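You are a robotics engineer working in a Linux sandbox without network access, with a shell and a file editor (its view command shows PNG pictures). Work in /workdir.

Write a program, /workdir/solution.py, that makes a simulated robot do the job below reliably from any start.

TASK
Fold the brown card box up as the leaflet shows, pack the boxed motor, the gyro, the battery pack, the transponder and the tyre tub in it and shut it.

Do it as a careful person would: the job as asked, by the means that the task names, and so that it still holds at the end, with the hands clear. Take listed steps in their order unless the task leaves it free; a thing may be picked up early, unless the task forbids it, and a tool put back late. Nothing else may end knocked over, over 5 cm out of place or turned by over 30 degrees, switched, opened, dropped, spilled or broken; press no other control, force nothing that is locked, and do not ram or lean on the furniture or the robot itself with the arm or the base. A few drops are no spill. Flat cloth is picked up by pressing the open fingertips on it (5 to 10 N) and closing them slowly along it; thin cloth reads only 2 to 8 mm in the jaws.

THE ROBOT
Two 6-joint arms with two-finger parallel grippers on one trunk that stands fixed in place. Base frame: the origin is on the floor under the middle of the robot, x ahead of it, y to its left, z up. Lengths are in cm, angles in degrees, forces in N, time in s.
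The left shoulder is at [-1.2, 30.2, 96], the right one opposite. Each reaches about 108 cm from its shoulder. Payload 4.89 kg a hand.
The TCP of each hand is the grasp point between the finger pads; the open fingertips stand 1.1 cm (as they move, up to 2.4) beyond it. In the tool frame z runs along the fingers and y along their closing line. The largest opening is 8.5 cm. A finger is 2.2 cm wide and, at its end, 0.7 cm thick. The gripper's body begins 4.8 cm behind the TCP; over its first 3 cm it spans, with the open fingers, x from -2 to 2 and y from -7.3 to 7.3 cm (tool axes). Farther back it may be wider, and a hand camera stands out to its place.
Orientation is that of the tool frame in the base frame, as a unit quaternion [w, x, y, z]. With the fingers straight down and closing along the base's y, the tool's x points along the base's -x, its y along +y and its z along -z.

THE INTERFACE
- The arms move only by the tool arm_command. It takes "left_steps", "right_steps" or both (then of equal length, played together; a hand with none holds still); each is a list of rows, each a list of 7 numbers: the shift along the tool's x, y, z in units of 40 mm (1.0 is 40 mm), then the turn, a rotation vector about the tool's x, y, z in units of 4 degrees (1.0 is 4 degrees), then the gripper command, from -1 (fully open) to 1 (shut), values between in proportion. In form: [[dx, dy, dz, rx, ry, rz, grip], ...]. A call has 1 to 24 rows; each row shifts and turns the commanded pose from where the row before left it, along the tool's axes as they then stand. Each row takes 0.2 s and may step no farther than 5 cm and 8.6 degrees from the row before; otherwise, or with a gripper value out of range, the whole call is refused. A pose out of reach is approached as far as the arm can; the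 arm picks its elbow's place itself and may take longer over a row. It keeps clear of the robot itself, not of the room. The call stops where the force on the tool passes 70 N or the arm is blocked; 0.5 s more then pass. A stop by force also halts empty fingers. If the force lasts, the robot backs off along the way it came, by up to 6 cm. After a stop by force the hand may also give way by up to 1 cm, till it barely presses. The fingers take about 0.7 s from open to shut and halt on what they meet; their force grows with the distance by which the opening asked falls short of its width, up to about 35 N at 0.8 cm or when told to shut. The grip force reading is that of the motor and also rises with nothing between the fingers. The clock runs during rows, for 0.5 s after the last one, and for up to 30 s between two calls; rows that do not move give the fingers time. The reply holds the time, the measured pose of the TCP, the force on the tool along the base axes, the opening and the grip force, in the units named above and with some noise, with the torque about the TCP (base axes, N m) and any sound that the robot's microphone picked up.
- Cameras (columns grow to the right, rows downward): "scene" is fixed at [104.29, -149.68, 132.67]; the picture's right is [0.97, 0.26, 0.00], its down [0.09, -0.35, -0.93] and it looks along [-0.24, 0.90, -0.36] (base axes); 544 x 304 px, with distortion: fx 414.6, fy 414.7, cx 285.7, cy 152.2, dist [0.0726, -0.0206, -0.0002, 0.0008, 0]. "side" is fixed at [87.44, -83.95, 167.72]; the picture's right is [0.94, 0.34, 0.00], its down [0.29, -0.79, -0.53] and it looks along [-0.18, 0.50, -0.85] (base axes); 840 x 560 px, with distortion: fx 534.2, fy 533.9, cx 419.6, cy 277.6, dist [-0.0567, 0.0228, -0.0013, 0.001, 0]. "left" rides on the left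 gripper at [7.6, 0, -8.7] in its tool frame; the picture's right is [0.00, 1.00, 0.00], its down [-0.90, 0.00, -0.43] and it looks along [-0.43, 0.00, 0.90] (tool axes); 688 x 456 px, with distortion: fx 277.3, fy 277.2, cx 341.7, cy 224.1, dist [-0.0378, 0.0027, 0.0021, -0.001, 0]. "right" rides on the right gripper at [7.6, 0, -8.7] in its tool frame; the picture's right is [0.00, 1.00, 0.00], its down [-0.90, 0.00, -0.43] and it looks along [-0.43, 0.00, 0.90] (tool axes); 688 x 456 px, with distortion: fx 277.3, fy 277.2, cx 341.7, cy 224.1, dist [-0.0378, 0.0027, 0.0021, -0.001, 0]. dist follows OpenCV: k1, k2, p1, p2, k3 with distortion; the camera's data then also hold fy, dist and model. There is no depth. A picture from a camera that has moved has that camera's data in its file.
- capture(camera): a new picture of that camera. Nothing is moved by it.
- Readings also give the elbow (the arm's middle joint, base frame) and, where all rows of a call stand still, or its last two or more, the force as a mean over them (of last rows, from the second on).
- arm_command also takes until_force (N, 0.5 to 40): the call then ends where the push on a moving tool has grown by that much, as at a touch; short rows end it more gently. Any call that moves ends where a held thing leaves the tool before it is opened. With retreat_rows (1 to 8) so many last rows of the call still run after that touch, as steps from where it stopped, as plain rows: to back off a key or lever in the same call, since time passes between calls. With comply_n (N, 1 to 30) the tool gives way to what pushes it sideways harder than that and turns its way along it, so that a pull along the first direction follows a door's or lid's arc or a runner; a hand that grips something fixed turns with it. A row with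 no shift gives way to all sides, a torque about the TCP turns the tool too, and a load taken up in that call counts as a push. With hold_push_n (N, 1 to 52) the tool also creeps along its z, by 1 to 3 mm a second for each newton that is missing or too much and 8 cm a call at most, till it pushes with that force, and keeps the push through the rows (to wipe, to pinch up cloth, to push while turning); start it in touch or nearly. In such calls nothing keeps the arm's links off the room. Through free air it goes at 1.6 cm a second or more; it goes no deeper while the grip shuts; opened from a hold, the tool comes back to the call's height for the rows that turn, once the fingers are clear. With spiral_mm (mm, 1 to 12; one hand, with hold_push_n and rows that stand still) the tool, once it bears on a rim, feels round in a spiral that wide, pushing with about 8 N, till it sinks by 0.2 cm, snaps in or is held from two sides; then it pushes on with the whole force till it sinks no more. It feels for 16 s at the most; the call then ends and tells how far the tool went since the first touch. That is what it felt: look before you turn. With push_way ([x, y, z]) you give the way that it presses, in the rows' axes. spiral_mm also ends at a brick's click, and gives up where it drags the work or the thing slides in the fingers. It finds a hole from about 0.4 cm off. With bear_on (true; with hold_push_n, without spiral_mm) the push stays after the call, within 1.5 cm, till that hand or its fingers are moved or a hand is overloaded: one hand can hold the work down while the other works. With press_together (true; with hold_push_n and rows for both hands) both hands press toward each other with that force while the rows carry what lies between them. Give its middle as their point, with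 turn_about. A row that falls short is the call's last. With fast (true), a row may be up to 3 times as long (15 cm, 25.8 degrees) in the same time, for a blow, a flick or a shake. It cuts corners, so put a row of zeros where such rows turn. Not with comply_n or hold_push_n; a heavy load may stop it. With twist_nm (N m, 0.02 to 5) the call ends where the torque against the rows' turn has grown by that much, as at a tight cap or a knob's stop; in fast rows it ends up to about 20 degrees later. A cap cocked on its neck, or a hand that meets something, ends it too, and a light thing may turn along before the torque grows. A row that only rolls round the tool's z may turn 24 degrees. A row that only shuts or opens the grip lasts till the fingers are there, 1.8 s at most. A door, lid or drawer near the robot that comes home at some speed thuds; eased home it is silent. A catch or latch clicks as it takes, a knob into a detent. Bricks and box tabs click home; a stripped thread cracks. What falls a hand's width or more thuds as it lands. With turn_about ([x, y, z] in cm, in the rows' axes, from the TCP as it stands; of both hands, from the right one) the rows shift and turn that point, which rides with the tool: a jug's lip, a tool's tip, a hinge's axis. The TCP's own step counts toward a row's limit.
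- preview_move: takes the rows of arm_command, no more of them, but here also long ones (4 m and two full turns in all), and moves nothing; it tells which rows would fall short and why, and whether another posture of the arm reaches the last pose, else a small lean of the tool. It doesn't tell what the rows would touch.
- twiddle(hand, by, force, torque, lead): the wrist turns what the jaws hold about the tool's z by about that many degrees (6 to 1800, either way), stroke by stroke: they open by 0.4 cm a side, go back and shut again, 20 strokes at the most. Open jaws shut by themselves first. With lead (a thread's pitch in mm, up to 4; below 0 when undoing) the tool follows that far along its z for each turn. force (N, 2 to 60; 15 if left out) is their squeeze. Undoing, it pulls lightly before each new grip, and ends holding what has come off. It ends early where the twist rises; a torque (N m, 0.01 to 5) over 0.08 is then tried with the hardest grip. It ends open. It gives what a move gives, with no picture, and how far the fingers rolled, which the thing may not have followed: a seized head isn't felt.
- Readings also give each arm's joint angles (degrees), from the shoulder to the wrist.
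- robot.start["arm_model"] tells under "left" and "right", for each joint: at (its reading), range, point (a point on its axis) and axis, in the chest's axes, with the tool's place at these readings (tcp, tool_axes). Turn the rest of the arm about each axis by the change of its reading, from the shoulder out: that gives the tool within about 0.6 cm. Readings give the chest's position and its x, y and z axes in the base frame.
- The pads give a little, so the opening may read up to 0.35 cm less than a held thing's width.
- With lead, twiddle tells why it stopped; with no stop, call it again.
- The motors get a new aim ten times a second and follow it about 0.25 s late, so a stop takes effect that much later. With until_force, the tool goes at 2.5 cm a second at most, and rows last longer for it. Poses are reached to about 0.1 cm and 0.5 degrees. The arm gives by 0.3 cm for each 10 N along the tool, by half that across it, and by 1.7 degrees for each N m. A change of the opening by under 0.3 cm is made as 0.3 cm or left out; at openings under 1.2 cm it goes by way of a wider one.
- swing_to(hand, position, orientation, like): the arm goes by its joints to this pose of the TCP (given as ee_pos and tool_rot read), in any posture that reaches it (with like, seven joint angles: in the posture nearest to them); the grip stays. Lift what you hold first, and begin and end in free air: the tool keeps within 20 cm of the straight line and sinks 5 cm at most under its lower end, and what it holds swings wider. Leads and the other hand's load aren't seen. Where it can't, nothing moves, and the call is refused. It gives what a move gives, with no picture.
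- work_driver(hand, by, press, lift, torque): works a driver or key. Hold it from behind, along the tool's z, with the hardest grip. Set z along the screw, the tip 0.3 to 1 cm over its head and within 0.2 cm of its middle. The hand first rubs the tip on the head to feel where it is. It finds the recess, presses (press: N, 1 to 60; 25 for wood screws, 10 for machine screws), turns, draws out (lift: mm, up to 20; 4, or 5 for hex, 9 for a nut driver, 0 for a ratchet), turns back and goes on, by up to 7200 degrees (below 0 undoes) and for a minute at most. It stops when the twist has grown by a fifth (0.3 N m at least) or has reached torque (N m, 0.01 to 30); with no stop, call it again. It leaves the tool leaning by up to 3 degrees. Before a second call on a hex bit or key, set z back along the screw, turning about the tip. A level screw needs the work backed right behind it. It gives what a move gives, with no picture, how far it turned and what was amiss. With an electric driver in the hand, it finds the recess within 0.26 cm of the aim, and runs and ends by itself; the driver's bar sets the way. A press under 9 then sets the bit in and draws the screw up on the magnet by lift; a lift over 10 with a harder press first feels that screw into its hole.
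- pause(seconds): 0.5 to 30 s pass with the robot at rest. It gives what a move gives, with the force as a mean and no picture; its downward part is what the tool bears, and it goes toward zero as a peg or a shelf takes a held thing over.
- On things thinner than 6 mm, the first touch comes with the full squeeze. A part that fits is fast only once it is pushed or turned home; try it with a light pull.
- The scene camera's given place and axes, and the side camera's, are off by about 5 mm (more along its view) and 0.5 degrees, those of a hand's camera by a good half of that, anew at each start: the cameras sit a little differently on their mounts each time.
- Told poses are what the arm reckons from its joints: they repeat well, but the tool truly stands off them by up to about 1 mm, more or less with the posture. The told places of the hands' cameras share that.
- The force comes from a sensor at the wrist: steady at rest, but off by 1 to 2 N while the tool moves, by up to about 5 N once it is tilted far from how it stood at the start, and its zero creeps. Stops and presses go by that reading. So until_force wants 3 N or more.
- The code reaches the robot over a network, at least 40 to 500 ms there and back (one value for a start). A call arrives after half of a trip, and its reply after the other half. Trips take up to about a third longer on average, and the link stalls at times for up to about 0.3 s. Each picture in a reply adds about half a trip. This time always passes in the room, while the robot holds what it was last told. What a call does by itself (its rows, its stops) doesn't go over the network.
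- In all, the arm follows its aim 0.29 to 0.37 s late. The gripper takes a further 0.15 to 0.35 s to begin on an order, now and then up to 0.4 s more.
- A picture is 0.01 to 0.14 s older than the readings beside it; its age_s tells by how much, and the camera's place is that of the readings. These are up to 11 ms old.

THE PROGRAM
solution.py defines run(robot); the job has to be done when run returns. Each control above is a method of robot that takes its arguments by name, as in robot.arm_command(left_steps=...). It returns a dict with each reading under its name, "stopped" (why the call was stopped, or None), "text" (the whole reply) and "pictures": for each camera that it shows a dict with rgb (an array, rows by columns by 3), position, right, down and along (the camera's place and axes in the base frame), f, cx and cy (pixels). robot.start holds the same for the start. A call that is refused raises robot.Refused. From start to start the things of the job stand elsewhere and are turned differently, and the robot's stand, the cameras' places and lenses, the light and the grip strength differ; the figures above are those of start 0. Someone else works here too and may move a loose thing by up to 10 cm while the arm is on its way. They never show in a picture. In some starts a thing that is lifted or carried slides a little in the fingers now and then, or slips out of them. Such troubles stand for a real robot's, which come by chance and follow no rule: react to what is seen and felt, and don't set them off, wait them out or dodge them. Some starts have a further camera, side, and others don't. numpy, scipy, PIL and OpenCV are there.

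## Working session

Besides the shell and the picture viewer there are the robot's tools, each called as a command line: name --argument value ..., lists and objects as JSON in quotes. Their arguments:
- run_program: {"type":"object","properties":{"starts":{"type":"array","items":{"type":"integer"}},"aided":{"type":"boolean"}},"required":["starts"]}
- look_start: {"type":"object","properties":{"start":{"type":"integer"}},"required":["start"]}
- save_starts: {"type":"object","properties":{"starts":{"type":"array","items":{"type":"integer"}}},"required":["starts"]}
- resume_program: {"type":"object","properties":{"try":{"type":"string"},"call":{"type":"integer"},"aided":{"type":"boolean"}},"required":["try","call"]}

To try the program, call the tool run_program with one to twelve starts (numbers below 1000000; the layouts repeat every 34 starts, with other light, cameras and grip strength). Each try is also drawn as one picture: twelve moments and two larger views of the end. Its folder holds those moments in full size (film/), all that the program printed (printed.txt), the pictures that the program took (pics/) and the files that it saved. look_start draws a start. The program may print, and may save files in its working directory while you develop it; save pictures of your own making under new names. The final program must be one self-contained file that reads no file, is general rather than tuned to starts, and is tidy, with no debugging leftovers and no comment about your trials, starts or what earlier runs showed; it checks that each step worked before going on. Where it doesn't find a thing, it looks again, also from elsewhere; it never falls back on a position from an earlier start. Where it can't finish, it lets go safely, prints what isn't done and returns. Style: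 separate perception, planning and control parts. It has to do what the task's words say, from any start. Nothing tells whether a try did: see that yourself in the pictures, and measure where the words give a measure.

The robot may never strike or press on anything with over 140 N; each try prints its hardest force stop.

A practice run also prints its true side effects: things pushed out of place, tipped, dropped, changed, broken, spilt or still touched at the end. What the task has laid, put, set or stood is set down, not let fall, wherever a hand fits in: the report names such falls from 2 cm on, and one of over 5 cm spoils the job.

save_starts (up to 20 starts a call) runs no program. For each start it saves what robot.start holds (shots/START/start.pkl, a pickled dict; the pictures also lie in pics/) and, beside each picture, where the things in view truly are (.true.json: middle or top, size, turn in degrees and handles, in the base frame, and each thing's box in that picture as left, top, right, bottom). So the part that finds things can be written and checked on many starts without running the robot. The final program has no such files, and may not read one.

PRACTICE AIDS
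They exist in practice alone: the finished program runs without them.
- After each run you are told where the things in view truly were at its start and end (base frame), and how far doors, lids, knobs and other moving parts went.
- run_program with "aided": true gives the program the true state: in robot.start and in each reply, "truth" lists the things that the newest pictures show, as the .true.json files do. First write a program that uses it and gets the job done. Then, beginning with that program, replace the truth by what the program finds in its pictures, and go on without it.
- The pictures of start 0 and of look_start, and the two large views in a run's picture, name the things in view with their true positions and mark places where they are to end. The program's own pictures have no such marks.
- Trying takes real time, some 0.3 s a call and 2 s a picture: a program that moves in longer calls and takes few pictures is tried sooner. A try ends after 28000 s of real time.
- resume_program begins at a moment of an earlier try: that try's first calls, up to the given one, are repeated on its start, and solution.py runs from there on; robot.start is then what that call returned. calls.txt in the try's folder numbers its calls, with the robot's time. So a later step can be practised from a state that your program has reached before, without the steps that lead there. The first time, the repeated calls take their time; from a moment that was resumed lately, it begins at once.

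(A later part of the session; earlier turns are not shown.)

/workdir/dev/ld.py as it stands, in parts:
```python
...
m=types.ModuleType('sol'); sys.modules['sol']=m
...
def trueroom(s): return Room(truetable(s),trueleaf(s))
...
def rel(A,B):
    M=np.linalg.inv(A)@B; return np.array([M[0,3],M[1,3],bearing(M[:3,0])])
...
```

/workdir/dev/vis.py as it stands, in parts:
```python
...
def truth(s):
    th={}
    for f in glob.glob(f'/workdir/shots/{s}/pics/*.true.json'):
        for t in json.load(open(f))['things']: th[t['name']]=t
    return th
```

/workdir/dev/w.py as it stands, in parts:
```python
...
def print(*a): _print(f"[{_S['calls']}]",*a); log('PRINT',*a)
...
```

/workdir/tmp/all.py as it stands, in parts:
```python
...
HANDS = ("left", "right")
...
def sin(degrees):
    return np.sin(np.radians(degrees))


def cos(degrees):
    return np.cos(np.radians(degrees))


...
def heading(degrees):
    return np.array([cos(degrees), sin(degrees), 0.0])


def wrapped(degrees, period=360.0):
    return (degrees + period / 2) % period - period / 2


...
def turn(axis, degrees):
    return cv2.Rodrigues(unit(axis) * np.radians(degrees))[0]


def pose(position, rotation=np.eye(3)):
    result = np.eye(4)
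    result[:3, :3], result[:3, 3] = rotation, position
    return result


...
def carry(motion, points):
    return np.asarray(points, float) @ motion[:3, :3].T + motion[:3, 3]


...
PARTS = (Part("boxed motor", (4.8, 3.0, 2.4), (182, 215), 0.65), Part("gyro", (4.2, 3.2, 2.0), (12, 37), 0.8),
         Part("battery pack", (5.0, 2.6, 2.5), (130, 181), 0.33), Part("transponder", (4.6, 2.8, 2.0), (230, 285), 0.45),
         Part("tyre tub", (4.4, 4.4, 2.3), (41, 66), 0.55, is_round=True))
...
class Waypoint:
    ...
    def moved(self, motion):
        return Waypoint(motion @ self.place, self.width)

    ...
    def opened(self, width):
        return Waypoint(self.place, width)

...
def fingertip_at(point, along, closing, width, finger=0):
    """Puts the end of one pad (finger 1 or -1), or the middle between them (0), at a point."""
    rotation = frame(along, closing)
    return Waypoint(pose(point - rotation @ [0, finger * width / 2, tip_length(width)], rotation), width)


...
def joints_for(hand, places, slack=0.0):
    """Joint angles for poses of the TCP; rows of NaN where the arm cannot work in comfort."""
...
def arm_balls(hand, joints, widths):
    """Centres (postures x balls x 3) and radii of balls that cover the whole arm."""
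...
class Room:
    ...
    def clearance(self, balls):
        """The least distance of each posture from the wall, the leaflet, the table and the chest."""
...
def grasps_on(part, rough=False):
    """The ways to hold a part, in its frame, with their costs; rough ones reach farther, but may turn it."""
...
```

View /workdir/tmp/m.png

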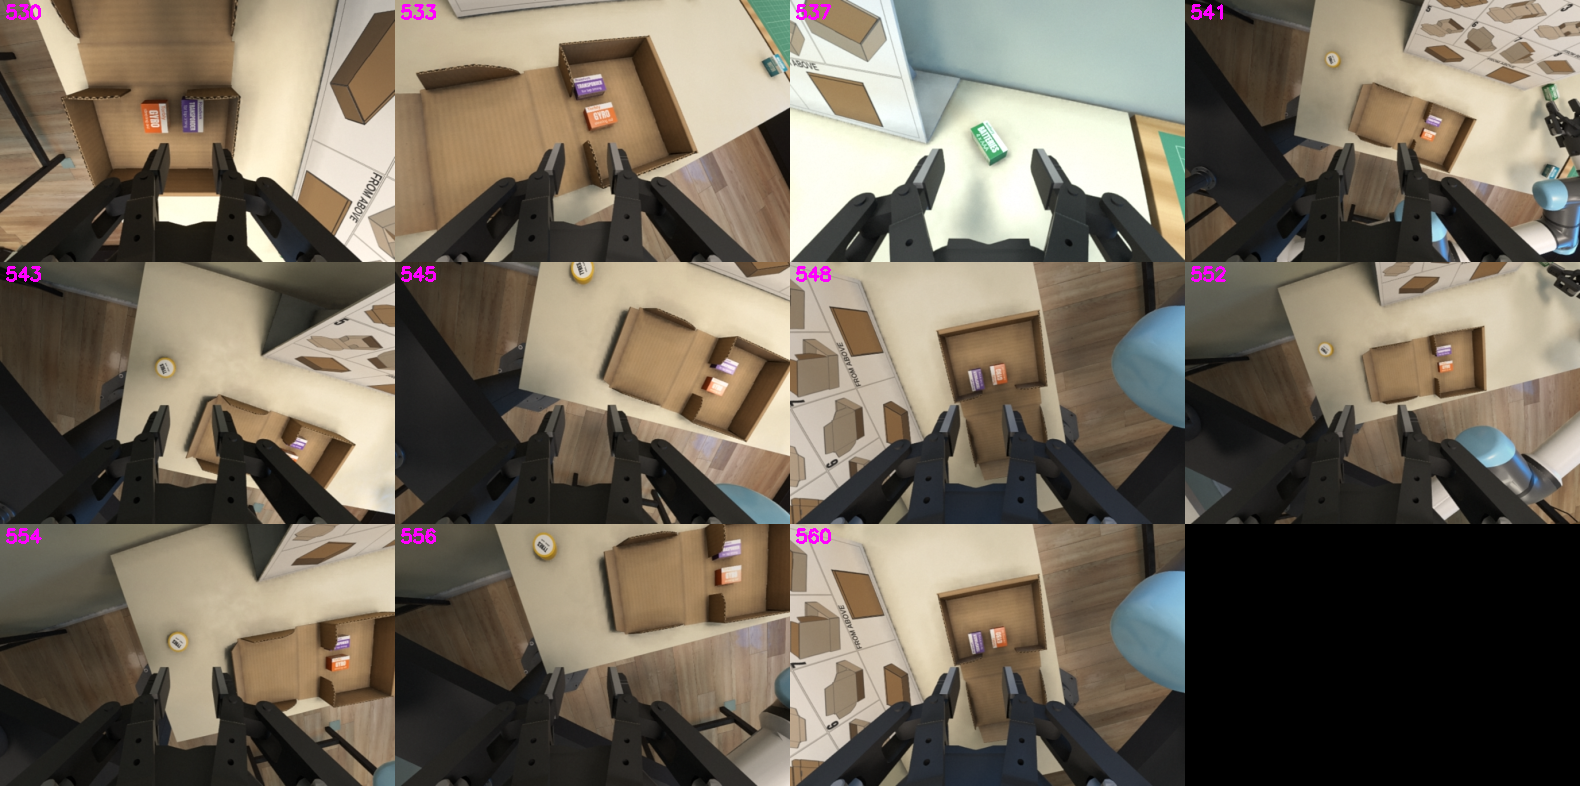

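```bash
cd /workdir; sed -n 1,20p src/c_arm.py; sed -n 68,217p src/c_arm.py; cd dev; python - <<'E'
from tl import *
for s in (1,2,5,7,8,9,15,18):
    st={}
    for l in open(f'/workdir/runs/066_start{s}/truth.jsonl'):
        n,T=json.loads(l)
        if 'brown card box lid' in [t['name'] for t in T] and [t for t in T if t['name']=='brown card box lid'][0].get('now',0)>30: break
        for t in T: st[t['name']]=t
    b=st['brown card box']; B=pose([*b['centre'][:2],74],turn(Z,b['yaw']))
    print(s,' '.join(f"{p.name[:4]}{carry(np.linalg.inv(B),st[p.name]['centre'])[:2].round(1)}{wrapped(st[p.name]['yaw']-b['yaw'],180):.0f}" for p in PARTS))
E
grep -h "carry_out ====" ../runs/066_start5/log.txt | cut -c1-120
```

```text
# ======================================================================================
# Model of the arms and the room
# ======================================================================================

TABLE_HEIGHT = 74.0
OPEN = 8.5
PAD_HALF_WIDTH, FINGER_THICKNESS = 1.1, 0.7
UPPER_ARM, FOREARM, SHOULDER_SHIFT, WRIST_SHIFT, WRIST_LINK, TOOL_LENGTH = 42.5, 39.2, 13.8, 13.35, 10.0, 24.21
MIRROR = {"left": -1.0, "right": 1.0}
SHOULDER = {"left": np.array([6.0, 42.0, 96.0]), "right": np.array([6.0, -42.0, 96.0])}
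JOINT_LOW = np.array([-120.0, -70.0, 16.0, -55.0, 14.0, -171.0])
JOINT_HIGH = np.array([120.0, 100.0, 143.0, 262.0, 164.0, 171.0])
FINGER_BALLS = 4
CAMERA_PLACE, CLEAR_SIGHT = np.array([7.6, 0.0, -8.7]), 11.5


def other(hand):
    return HANDS[1 - HANDS.index(hand)]


    return refined_together([path], step, angle)[0]


def arm_plane(hand, swivel):
    """The way that the arm points, and the way from it to the robot's middle."""
    angle = MIRROR[hand] * swivel
    zero = np.zeros_like(angle)
    return (np.stack([cos(angle), sin(angle), zero], -1),
            MIRROR[hand] * np.stack([-sin(angle), cos(angle), zero], -1))


def arm_chain(hand, joints):
    """Points and directions along the arm, and the TCP's poses, for rows of six joint angles."""
    out, inward = arm_plane(hand, joints[:, 0])

    def pointing(angle):
        return out * sin(angle)[:, None] + Z * cos(angle)[:, None]

    pitch = joints[:, 1] + joints[:, 2] - joints[:, 3] + 90
    link = pointing(pitch)
    elbow = SHOULDER[hand] + UPPER_ARM * pointing(joints[:, 1])
    wrist = elbow + FOREARM * pointing(joints[:, 1] + joints[:, 2])
    along = pointing(pitch + 90) * sin(joints[:, 4:5]) + inward * cos(joints[:, 4:5])
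    roll = MIRROR[hand] * joints[:, 5:6]
    x_axis = -link * cos(roll) - np.cross(along, link) * sin(roll)
    places = np.tile(np.eye(4), (len(joints), 1, 1))
    places[:, :3, :3] = np.stack([x_axis, np.cross(along, x_axis), along], -1)
    places[:, :3, 3] = wrist + WRIST_SHIFT * inward + WRIST_LINK * link + TOOL_LENGTH * along
    return elbow, wrist, inward, link, places


def joints_for(hand, places, slack=0.0):
    """Joint angles for poses of the TCP; rows of NaN where the arm cannot work in comfort."""
    places = np.asarray(places)
    along = places[:, :3, 2]
    centre = places[:, :3, 3] - TOOL_LENGTH * along - SHOULDER[hand]
    with np.errstate(invalid="ignore"):
        aside = np.arcsin(WRIST_SHIFT / np.hypot(centre[:, 0], centre[:, 1]))
        swivel = np.degrees(MIRROR[hand] * np.arctan2(centre[:, 1], centre[:, 0]) - aside)
        out, inward = arm_plane(hand, swivel)
        pitch = np.degrees(np.arctan2((along * out).sum(1), along[:, 2])) - 90
        link = out * sin(pitch)[:, None] + Z * cos(pitch)[:, None]
        wrist = centre - WRIST_LINK * link
        ahead, above = (wrist * out).sum(1), wrist[:, 2]
        elbow = np.degrees(np.arccos((ahead ** 2 + above ** 2 - UPPER_ARM ** 2 - FOREARM ** 2)
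                                     / (2 * UPPER_ARM * FOREARM)))
        lift = np.degrees(np.arctan2(ahead, above)
                          - np.arctan2(FOREARM * sin(elbow), UPPER_ARM + FOREARM * cos(elbow)))
        x_axis = places[:, :3, 0]
        roll = np.arctan2(-(x_axis * np.cross(along, link)).sum(1), -(x_axis * link).sum(1))
        joints = np.stack([swivel, lift, elbow, (lift + elbow - pitch + 166.5) % 360 - 76.5,
                           np.degrees(np.arccos((along * inward).sum(1))),
                           MIRROR[hand] * np.degrees(roll)], -1)
        fine = ((joints > JOINT_LOW - slack) & (joints < JOINT_HIGH + slack)).all(1) & (ahead > 20 - slack / 4)
    joints[~fine] = np.nan
    return joints


def gripper_balls(widths):
    """Balls in the tool frame that cover the gripper and its camera; the fingers come first."""
    half, tip = widths / 2, tip_length(widths)
    knuckle, crank = (half + 1.7, tip - 5.2), (5.6 + 0.24 * half, -6.4 - 0.56 * half)
    paired = [(half + 0.5, tip - 1.0, 1.15), (half + 0.9, tip - 3.0, 1.4), (*knuckle, 1.7), (*crank, 1.3),
              ((knuckle[0] + crank[0]) / 2, (knuckle[1] + crank[1]) / 2, 1.5), (2.0, -7.2, 2.4)]
    balls = [(0, side * y, z, radius) for y, z, radius in paired for side in (1, -1)]
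    balls += [(0, 0, z, 4.1) for z in (-11.5, -15.0, -19.5, -24.2, -28.0)]
    balls += [(-4.4, 0, -10.3, 2.6), (5.2, 0, -11.3, 1.4), (8.3, 0, -10.0, 2.3)]
    centres = np.stack([np.stack(np.broadcast_arrays(widths, *ball[:3])[1:], -1) for ball in balls], 1)
    return centres, np.array([ball[3] for ball in balls])


def arm_balls(hand, joints, widths):
    """Centres (postures x balls x 3) and radii of balls that cover the whole arm."""
    elbow, wrist, inward, link, places = arm_chain(hand, joints)
    local, radii = gripper_balls(np.broadcast_to(np.asarray(widths, float), len(joints)))
    gripper = np.einsum("nij,nkj->nki", places[:, :3, :3], local) + places[:, None, :3, 3]
    shoulder = np.broadcast_to(SHOULDER[hand], elbow.shape)
    links = [(wrist + WRIST_SHIFT * inward + at * link, 4.2) for at in (-2.5, 2.0, 6.0)]
    links += [(wrist + at * inward, 4.3) for at in (-2.5, 3.0, 8.0)]
    links += [(wrist + share * (elbow - wrist), 4.6) for share in np.arange(0.14, 0.9, 0.14)]
    links += [(elbow + at * inward, 6.4) for at in (0.0, 6.0, 12.5, 18.7)]
    links += [(elbow + share * (shoulder - elbow) + SHOULDER_SHIFT * inward, 6.2) for share in (0.2, 0.4, 0.6, 0.8, 1.0)]
    links += [(shoulder, 8.0), (shoulder - 10 * Z, 8.0)]
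    return (np.concatenate([gripper, np.stack([centre for centre, _ in links], 1)], 1),
            np.concatenate([radii, [radius for _, radius in links]]))


def block(place, low, high):
    """A cuboid given by two corners in the axes of place: its middle's pose and its half sizes."""
    low, high = np.asarray(low, float), np.asarray(high, float)
    return place @ pose((low + high) / 2), np.abs(high - low) / 2


def block_clearance(balls, blocks):
    """For each posture, the least distance between its balls and the blocks."""
    centres, radii = balls
    least = np.full(len(centres), np.inf)
    for place, half in blocks:
        outside = np.maximum(np.abs((centres - place[:3, 3]) @ place[:3, :3]) - half, 0)
        least = np.minimum(least, (np.sqrt((outside ** 2).sum(-1)) - radii).min(1))
    return least


def ball_clearance(balls, others):
    """For each posture, the least distance between its balls and all postures of the others."""
    centres, radii = balls
    far, far_radii = others[0].reshape(-1, 3), np.tile(others[1], len(others[0]))
    least = []
    for part in np.array_split(centres, 1 + centres.size * len(far) // 6_000_000):
        squares = (part ** 2).sum(-1)[..., None] + (far ** 2).sum(-1) - 2 * part @ far.T
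        least.append(((np.sqrt(np.maximum(squares, 0)) - far_radii).min(2) - radii).min(1))
    return np.concatenate(least)


@dataclass
class Room:
    """The table's frame has its origin at a front corner, x along the front edge and y toward the wall."""
    table: np.ndarray
    leaflet: np.ndarray

    LENGTH, DEPTH, WALL = 100.0, 50.0, 50.2
    LEAFLET_SIZE, LEAFLET_LEAN = (42.0, 30.4), 18.0

    @property
    def top(self):
        return self.table[2, 3]

    def inside(self, points):
        """How far points lie inside the rim of the table top."""
        x, y, _ = np.moveaxis(carry(np.linalg.inv(self.table), points), -1, 0)
        return np.minimum(np.minimum(x, self.LENGTH - x), np.minimum(y, self.DEPTH - y))

    def fixtures(self):
        width, height = self.LEAFLET_SIZE
        sheet = self.leaflet @ pose(np.zeros(3), turn(X, -self.LEAFLET_LEAN))
        return [block(self.table, (-150, self.WALL, -100), (250, self.WALL + 50, 200)),
                block(sheet, (-width / 2, 0, 0), (width / 2, 15, height))]

    def slab(self):
        return block(self.table, (0, 0, -4), (self.LENGTH, self.DEPTH, 0))

    def clearance(self, balls):
        """The least distance of each posture from the wall, the leaflet, the table and the chest."""
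        centres, radii = balls
        above_table = 3 * ((centres[:, FINGER_BALLS:, 2] - radii[FINGER_BALLS:]).min(1) - self.top)
        chest = [block(np.eye(4), (-11, -57, 60), (20, 57, 79.8))]
        return np.minimum.reduce([above_table, block_clearance(balls, self.fixtures()),
                                  block_clearance((centres[:, :-2], radii[:-2]), chest)])


1 boxe[4.1 3.7]-90 gyro[-0.8 -2.2]-90 batt[ 4.1 -2.2]-90 tran[-1.   3.5]-90 tyre[-5.4  0.5]-60
2 boxe[-0.8  3.1]-90 gyro[-0.6 -2.5]-90 batt[ 4.2 -2.7]-90 tran[4.2 3.4]-90 tyre[-5.1  0.4]-1
5 boxe[-0.7 -2.6]-89 gyro[ 4.4 -2.3]-90 batt[-0.9  3.3]-89 tran[4.3 3.3]-90 tyre[-5.5  0.4]-23
7 boxe[  2.4 -46.6]6 gyro[-0.5  3.3]-90 batt[ 27.  -29.6]51 tran[4.5 3.7]-89 tyre[11.1 39.9]40
8 boxe[0.1 3.3]82 gyro[-4.7 -1. ]-89 batt[-0.6 -2.5]-90 tran[ 4.5 -2.5]-89 tyre[-5.2  3.8]81
9 boxe[3.9 3.3]89 gyro[-1.8  3.2]-85 batt[-0.8 -2.2]-90 tran[ 4.4 -2.6]-89 tyre[-5.3  0.2]-5
15 boxe[-0.5  2.9]-90 gyro[-0.5 -2.5]-90 batt[4.4 3.5]-89 tran[ 4.4 -2.8]-90 tyre[-5.6  0.1]33
18 boxe[-0.7 -2.5]-90 gyro[-1.   3.1]-89 batt[4.3 2.9]-90 tran[ 4.3 -3. ]-90 tyre[-5.3 -0. ]77
[7 47s] carry_out ======== transponder left lean 0 h5.0 (14.2,11.8,108) > (5.0,21.0,108) {}
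[17 86s] carry_out ======== transponder left lean 0 h5.0 (21.6,15.1,104) > (11.0,27.0,104) {}
[29 119s] carry_out ======== tyre tub right lean 0 h5.0 (25.0,21.8,135) > (19.0,37.0,135) {}
[363 1022s] carry_out ======== battery pack right lean 15 h8.5 (75.3,26.2,136) > (42.4,12.7,-172) {}
[378 1063s] carry_out ======== transponder left lean 0 h8.5 (11.0,27.0,105) > (41.7,17.6,-172) {}
[391 1099s] carry_out ======== boxed motor right lean 0 h8.5 (84.6,10.1,149) > (48.1,13.4,-172) {}
[404 1156s] carry_out ======== gyro right lean 44 h5.0 (80.0,37.1,83) > (63.0,25.0,83) {}
[416 1212s] carry_out ======== gyro right lean 0 h8.5 (63.1,25.2,77) > (47.1,9.5,8) {}
[436 1271s] carry_out ======== gyro right lean 0 h8.5 (63.2,25.1,79) > (47.2,18.5,8) {}
[451 1310s] carry_out ======== tyre tub right lean 0 h8.5 (18.7,36.8,175) > (45.8,8.6,-172) {}
```

```bash
cd /workdir; grep -n "^def \|^class " src/d_perception.py; sed -n '/^def part_mask\|^def hue_mask\|^def find_part(/,$p' src/d_perception.py
```

```text
8:class Picture:
85:def usual_warmths(pictures, room):
91:def sample(image, pixels):
99:def hidden(eye, points, blocks, short=0.0):
111:def across(picture, points, directions):
118:def contrast(picture, points, directions):
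126:def nearest_drop(image, pixels, normals, reach):
137:def best_place(place, points, scores, spans, steps):
151:def paleness(picture):
155:def find_table(pictures):
176:def refine_table(pictures, table):
200:def find_leaflet(pictures, table):
219:def find_room(pictures):
226:def card_scores(pictures, images):
233:def outline_marks(picture, cardness, box, reach):
255:def fit_box(pictures, images, box, doubt=1.0, mounts=None):
290:def agreement(pictures, images, box, clutter=()):
306:def box_is_seen(pictures, images, box):
311:def track_box(pictures, room, box):
318:def has_moved(picture, room, box, clutter):
326:def calibrate(pictures, room, box, mounts):
336:def find_box(pictures, room, last=None):
350:def fold_state(pictures, room, box, name, outcomes):
377:def colour_blobs(picture, room, part):
397:def find_part(picture, room, part, level=0.0):
419:def find_parts(pictures, room, parts):
def find_part(picture, room, part, level=0.0):
    """The place of the part's foot and by how much it may be off, or None."""
    ways = np.array([heading(angle)[:2] for angle in range(0, 360, 15)])
    best = (None, np.inf)
    for blob in colour_blobs(picture, room, part):
        extent = (blob @ ways.T).max(0)
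        middle = picture.on_level(blob.mean(0), room.top + level + part.size[2] / 2)[0]
        scale = np.dot(middle - picture.eye, picture.place[:3, 2]) / picture.lens[0, 0]
        start = pose((*middle[:2], room.top + level))

        def misfit(change):
            pixels = picture.project(carry(moved_on_table(start, change), part.corners))
            return np.nan_to_num((pixels @ ways.T).max(0) - extent, nan=99) * scale

        for angle in (0, 45, 90, 135):
            fit = least_squares(misfit, (0, 0, angle), x_scale=(1, 1, 20), max_nfev=20)
            doubt = np.sqrt(np.mean(fit.fun ** 2)) + scale
            if doubt < min(best[1], 0.5 + 1.5 * scale):
                best = (moved_on_table(start, fit.x), doubt)
    return best if np.isfinite(best[1]) else None


def find_parts(pictures, room, parts):
    """The places of those parts that the pictures show, each from the picture that shows it best."""
    sightings = {part: list(filter(None, (find_part(picture, room, part) for picture in pictures))) for part in parts}
    return {part: min(seen, key=lambda sighting: sighting[1])[0] for part, seen in sightings.items() if seen}
```

```bash
cd /workdir/dev; cat > far.py <<'E'
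from ld import *
def best(room,pts):
    out=(-99,None)
    for hand in HANDS:
        P=np.array([p.place for p in pts]); j=joints_for(hand,P); ok=np.flatnonzero(np.isfinite(j[:,0]))
        if len(ok):
            c=room.clearance(arm_balls(hand,j[ok],[pts[i].width for i in ok])); k=c.argmax()
            if c[k]>out[0]: out=(c[k],hand,ok[k],j[ok[k]])
    return out
for s in range(34):
    room=trueroom(s); t=truth(s)
    for part in PARTS:
        Q=pose([*t[part.name]['centre'][:2],74],turn(Z,t[part.name]['yaw']))
        g=[x.moved(Q).opened(x.width+1.4) for _,x in grasps_on(part,True)]
        n=sum(best(room,[x])[0]>1.0 for x in g)
        if n<12:
            a=best(room,g); keys=list(itertools.product(range(0,80,5),range(0,360,5),range(0,360,30)))
            f=[]
            for lean,way,roll in keys:
                along=-Z*cos(lean)+heading(way)*sin(lean); f.append(fingertip_at(Q[:3,3]+(part.size[2]+.6*sin(lean))*Z,along,turn(along,roll)@heading(way+90),0.))
            b=best(room,f)
            print(s,part.name,rel(room.table,Q).round(1),f'n{n} grasp {a[0]:.1f} touch {b[0]:.1f}',b[1],keys[b[2]] if b[1] else '',b[3].round() if b[1] else '','leaf',rel(room.table,room.leaflet).round())
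E
python far.py
```

```text
4 battery pack [ 88.6  41.4 -29. ] n0 grasp -4.6 touch -4.3 left (45, 45, 0) [ -9.  86.  17. 143. 114.  27.] leaf [50. 35.  0.]
6 battery pack [ 76.2  43.  155. ] n0 grasp -1.7 touch 3.7 right (60, 50, 90) [-10.  89.  20. 149.  41.  49.] leaf [50. 35.  0.]
7 battery pack [ 79.5  37.3 -44. ] n0 grasp 0.9 touch 7.5 right (50, 55, 90) [-14.  83.  23. 130.  44.  31.] leaf [50. 35.  0.]
11 gyro [ 82.4  36.8 118. ] n0 grasp -1.4 touch 2.8 left (60, 70, 60) [ -1.  89.  19. 140. 144.  -7.] leaf [50. 35.  0.]
20 boxed motor [  81.4   41.3 -154. ] n0 grasp -1.3 touch 4.4 right (60, 35, 300) [-11.  90.  21. 161.  52. -87.] leaf [52. 33.  5.]
24 boxed motor [78.9 38.3 19. ] n10 grasp 2.7 touch 6.8 right (50, 55, 90) [-13.  84.  21. 130.  45.  32.] leaf [50. 35.  0.]
26 gyro [81.4 34.7 35. ] n6 grasp 2.8 touch 5.8 left (60, 75, 150) [ -2.  89.  17. 134. 146. -92.] leaf [50. 35.  0.]
26 battery pack [ 78.6  42.8 -40. ] n0 grasp -2.4 touch 0.1 left (60, 85, 30) [ -7.  88.  18. 126. 148.  37.] leaf [50. 35.  0.]
28 gyro [ 87.4  40.2 -15. ] n0 grasp -4.3 touch -4.3 left (35, 40, 0) [-11.  82.  21. 135. 106.  25.] leaf [50. 35.  0.]
29 battery pack [80.8 40.6 98. ] n10 grasp 4.0 touch 6.0 right (55, 40, 270) [ -11.   87.   22.  151.   50. -126.] leaf [50. 35.  0.]
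```

```bash
cd /workdir/dev; python - <<'E'
from ld import *
d=pickle.load(open('/workdir/shots/4/start.pkl','rb'))
for j in d['arm_model']['left']['joints']: print({k:np.round(v,1).tolist() if not isinstance(v,str) else v for k,v in j.items()})
t=truth(4); print(t['card box leaflet'])
for s in (4,11,26,28):
    t=truth(s); room=trueroom(s); print(s,[(p.name[:4],rel(room.table,pose(t[p.name]['centre'],turn(Z,t[p.name]['yaw']))).round().tolist()) for p in PARTS])
E
python - <<'E'
import cv2
a=cv2.imread('/workdir/shots/4/pics/000_scene.png'); import glob; print(glob.glob('/workdir/shots/4/pics/*.png'), glob.glob('/workdir/shots/28/pics/*.png'))
ims=[cv2.resize(cv2.imread(f'/workdir/shots/{s}/pics/000_scene.png'),None,fx=1.4,fy=1.4) for s in (4,28)]
cv2.imwrite('/workdir/tmp/m.png',cv2.hconcat(ims))
E
```

```text
['/workdir/shots/4/pics/000_scene.png', '/workdir/shots/4/pics/000_left.png', '/workdir/shots/4/pics/000_right.png', '/workdir/shots/4/pics/000_side.png'] ['/workdir/shots/28/pics/000_scene.png', '/workdir/shots/28/pics/000_left.png', '/workdir/shots/28/pics/000_right.png', '/workdir/shots/28/pics/000_side.png']Traceback (most recent call last):
  File "<stdin>", line 3, in <module>
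KeyError: 'joints'
```

View /workdir/tmp/m.png

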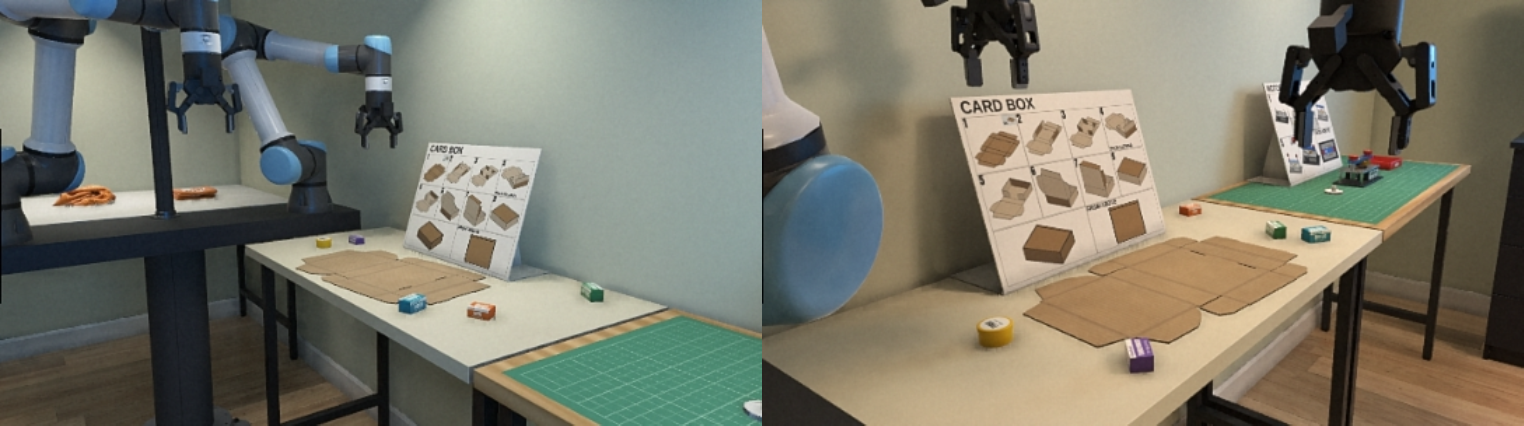

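```bash
cd /workdir/dev; python - <<'E'
from ld import *
d=pickle.load(open('/workdir/shots/4/start.pkl','rb'))
L=d['arm_model']['left']; print(L.keys() if isinstance(L,dict) else type(L))
for k,v in L.items(): print(k,np.round(v,1).tolist() if not isinstance(v,(str,dict)) and not isinstance(v[0],dict) else v)
t=truth(4); print(t['card box leaflet'])
for s in (4,11,26,28):
    t=truth(s); room=trueroom(s); print(s,[(p.name[:4],rel(room.table,pose(t[p.name]['centre'],turn(Z,t[p.name]['yaw']))).round().tolist()) for p in PARTS])
E
grep -h "joint 3" ../runs/*/log.txt ../runs/*/printed.txt | cut -c1-220 | head
```

```text
dict_keys(['at', 'range', 'point', 'axis', 'slides', 'tcp', 'tool_axes'])
at [-37.9, -25.6, 0.0, 127.1, 101.5, 90.0, -37.9]
range [[-170.0, 170.0], [-95.0, 112.0], [0.0, 0.0], [2.0, 164.0], [-66.0, 273.0], [-170.0, 170.0], [-175.0, 175.0]]
point [[6.0, 42.0, 0.0], [14.5, 31.1, 0.0], [14.5, 31.1, 0.0], [-8.1, 30.2, 38.3], [22.3, 53.8, 30.5], [30.0, 43.7, 30.5], [37.9, 49.9, 20.5]]
axis [[0.0, 0.0, -1.0], [-0.6, 0.8, 0.0], [0.0, 0.0, 0.0], [-0.6, 0.8, 0.0], [0.6, -0.8, 0.0], [0.8, 0.6, -0.0], [0.0, 0.0, 1.0]]
[539 1406s] TXT right hand out of reach, approached as far as the arm can: row 7 (row 7: joint 3 at its end (1 is at the shoulder); short by 0.9 cm and 0.0 degrees)Traceback (most recent call last):
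  File "<stdin>", line 4, in <module>
    return _wrapfunc(a, 'round', decimals=decimals, out=out)
    return _wrapit(obj, method, *args, **kwds)
    result = getattr(arr, method)(*args, **kwds)
numpy._core._exceptions._UFuncOutputCastingError: Cannot cast ufunc 'multiply' output from dtype('float64') to dtype('bool') with casting rule 'same_kind'
```

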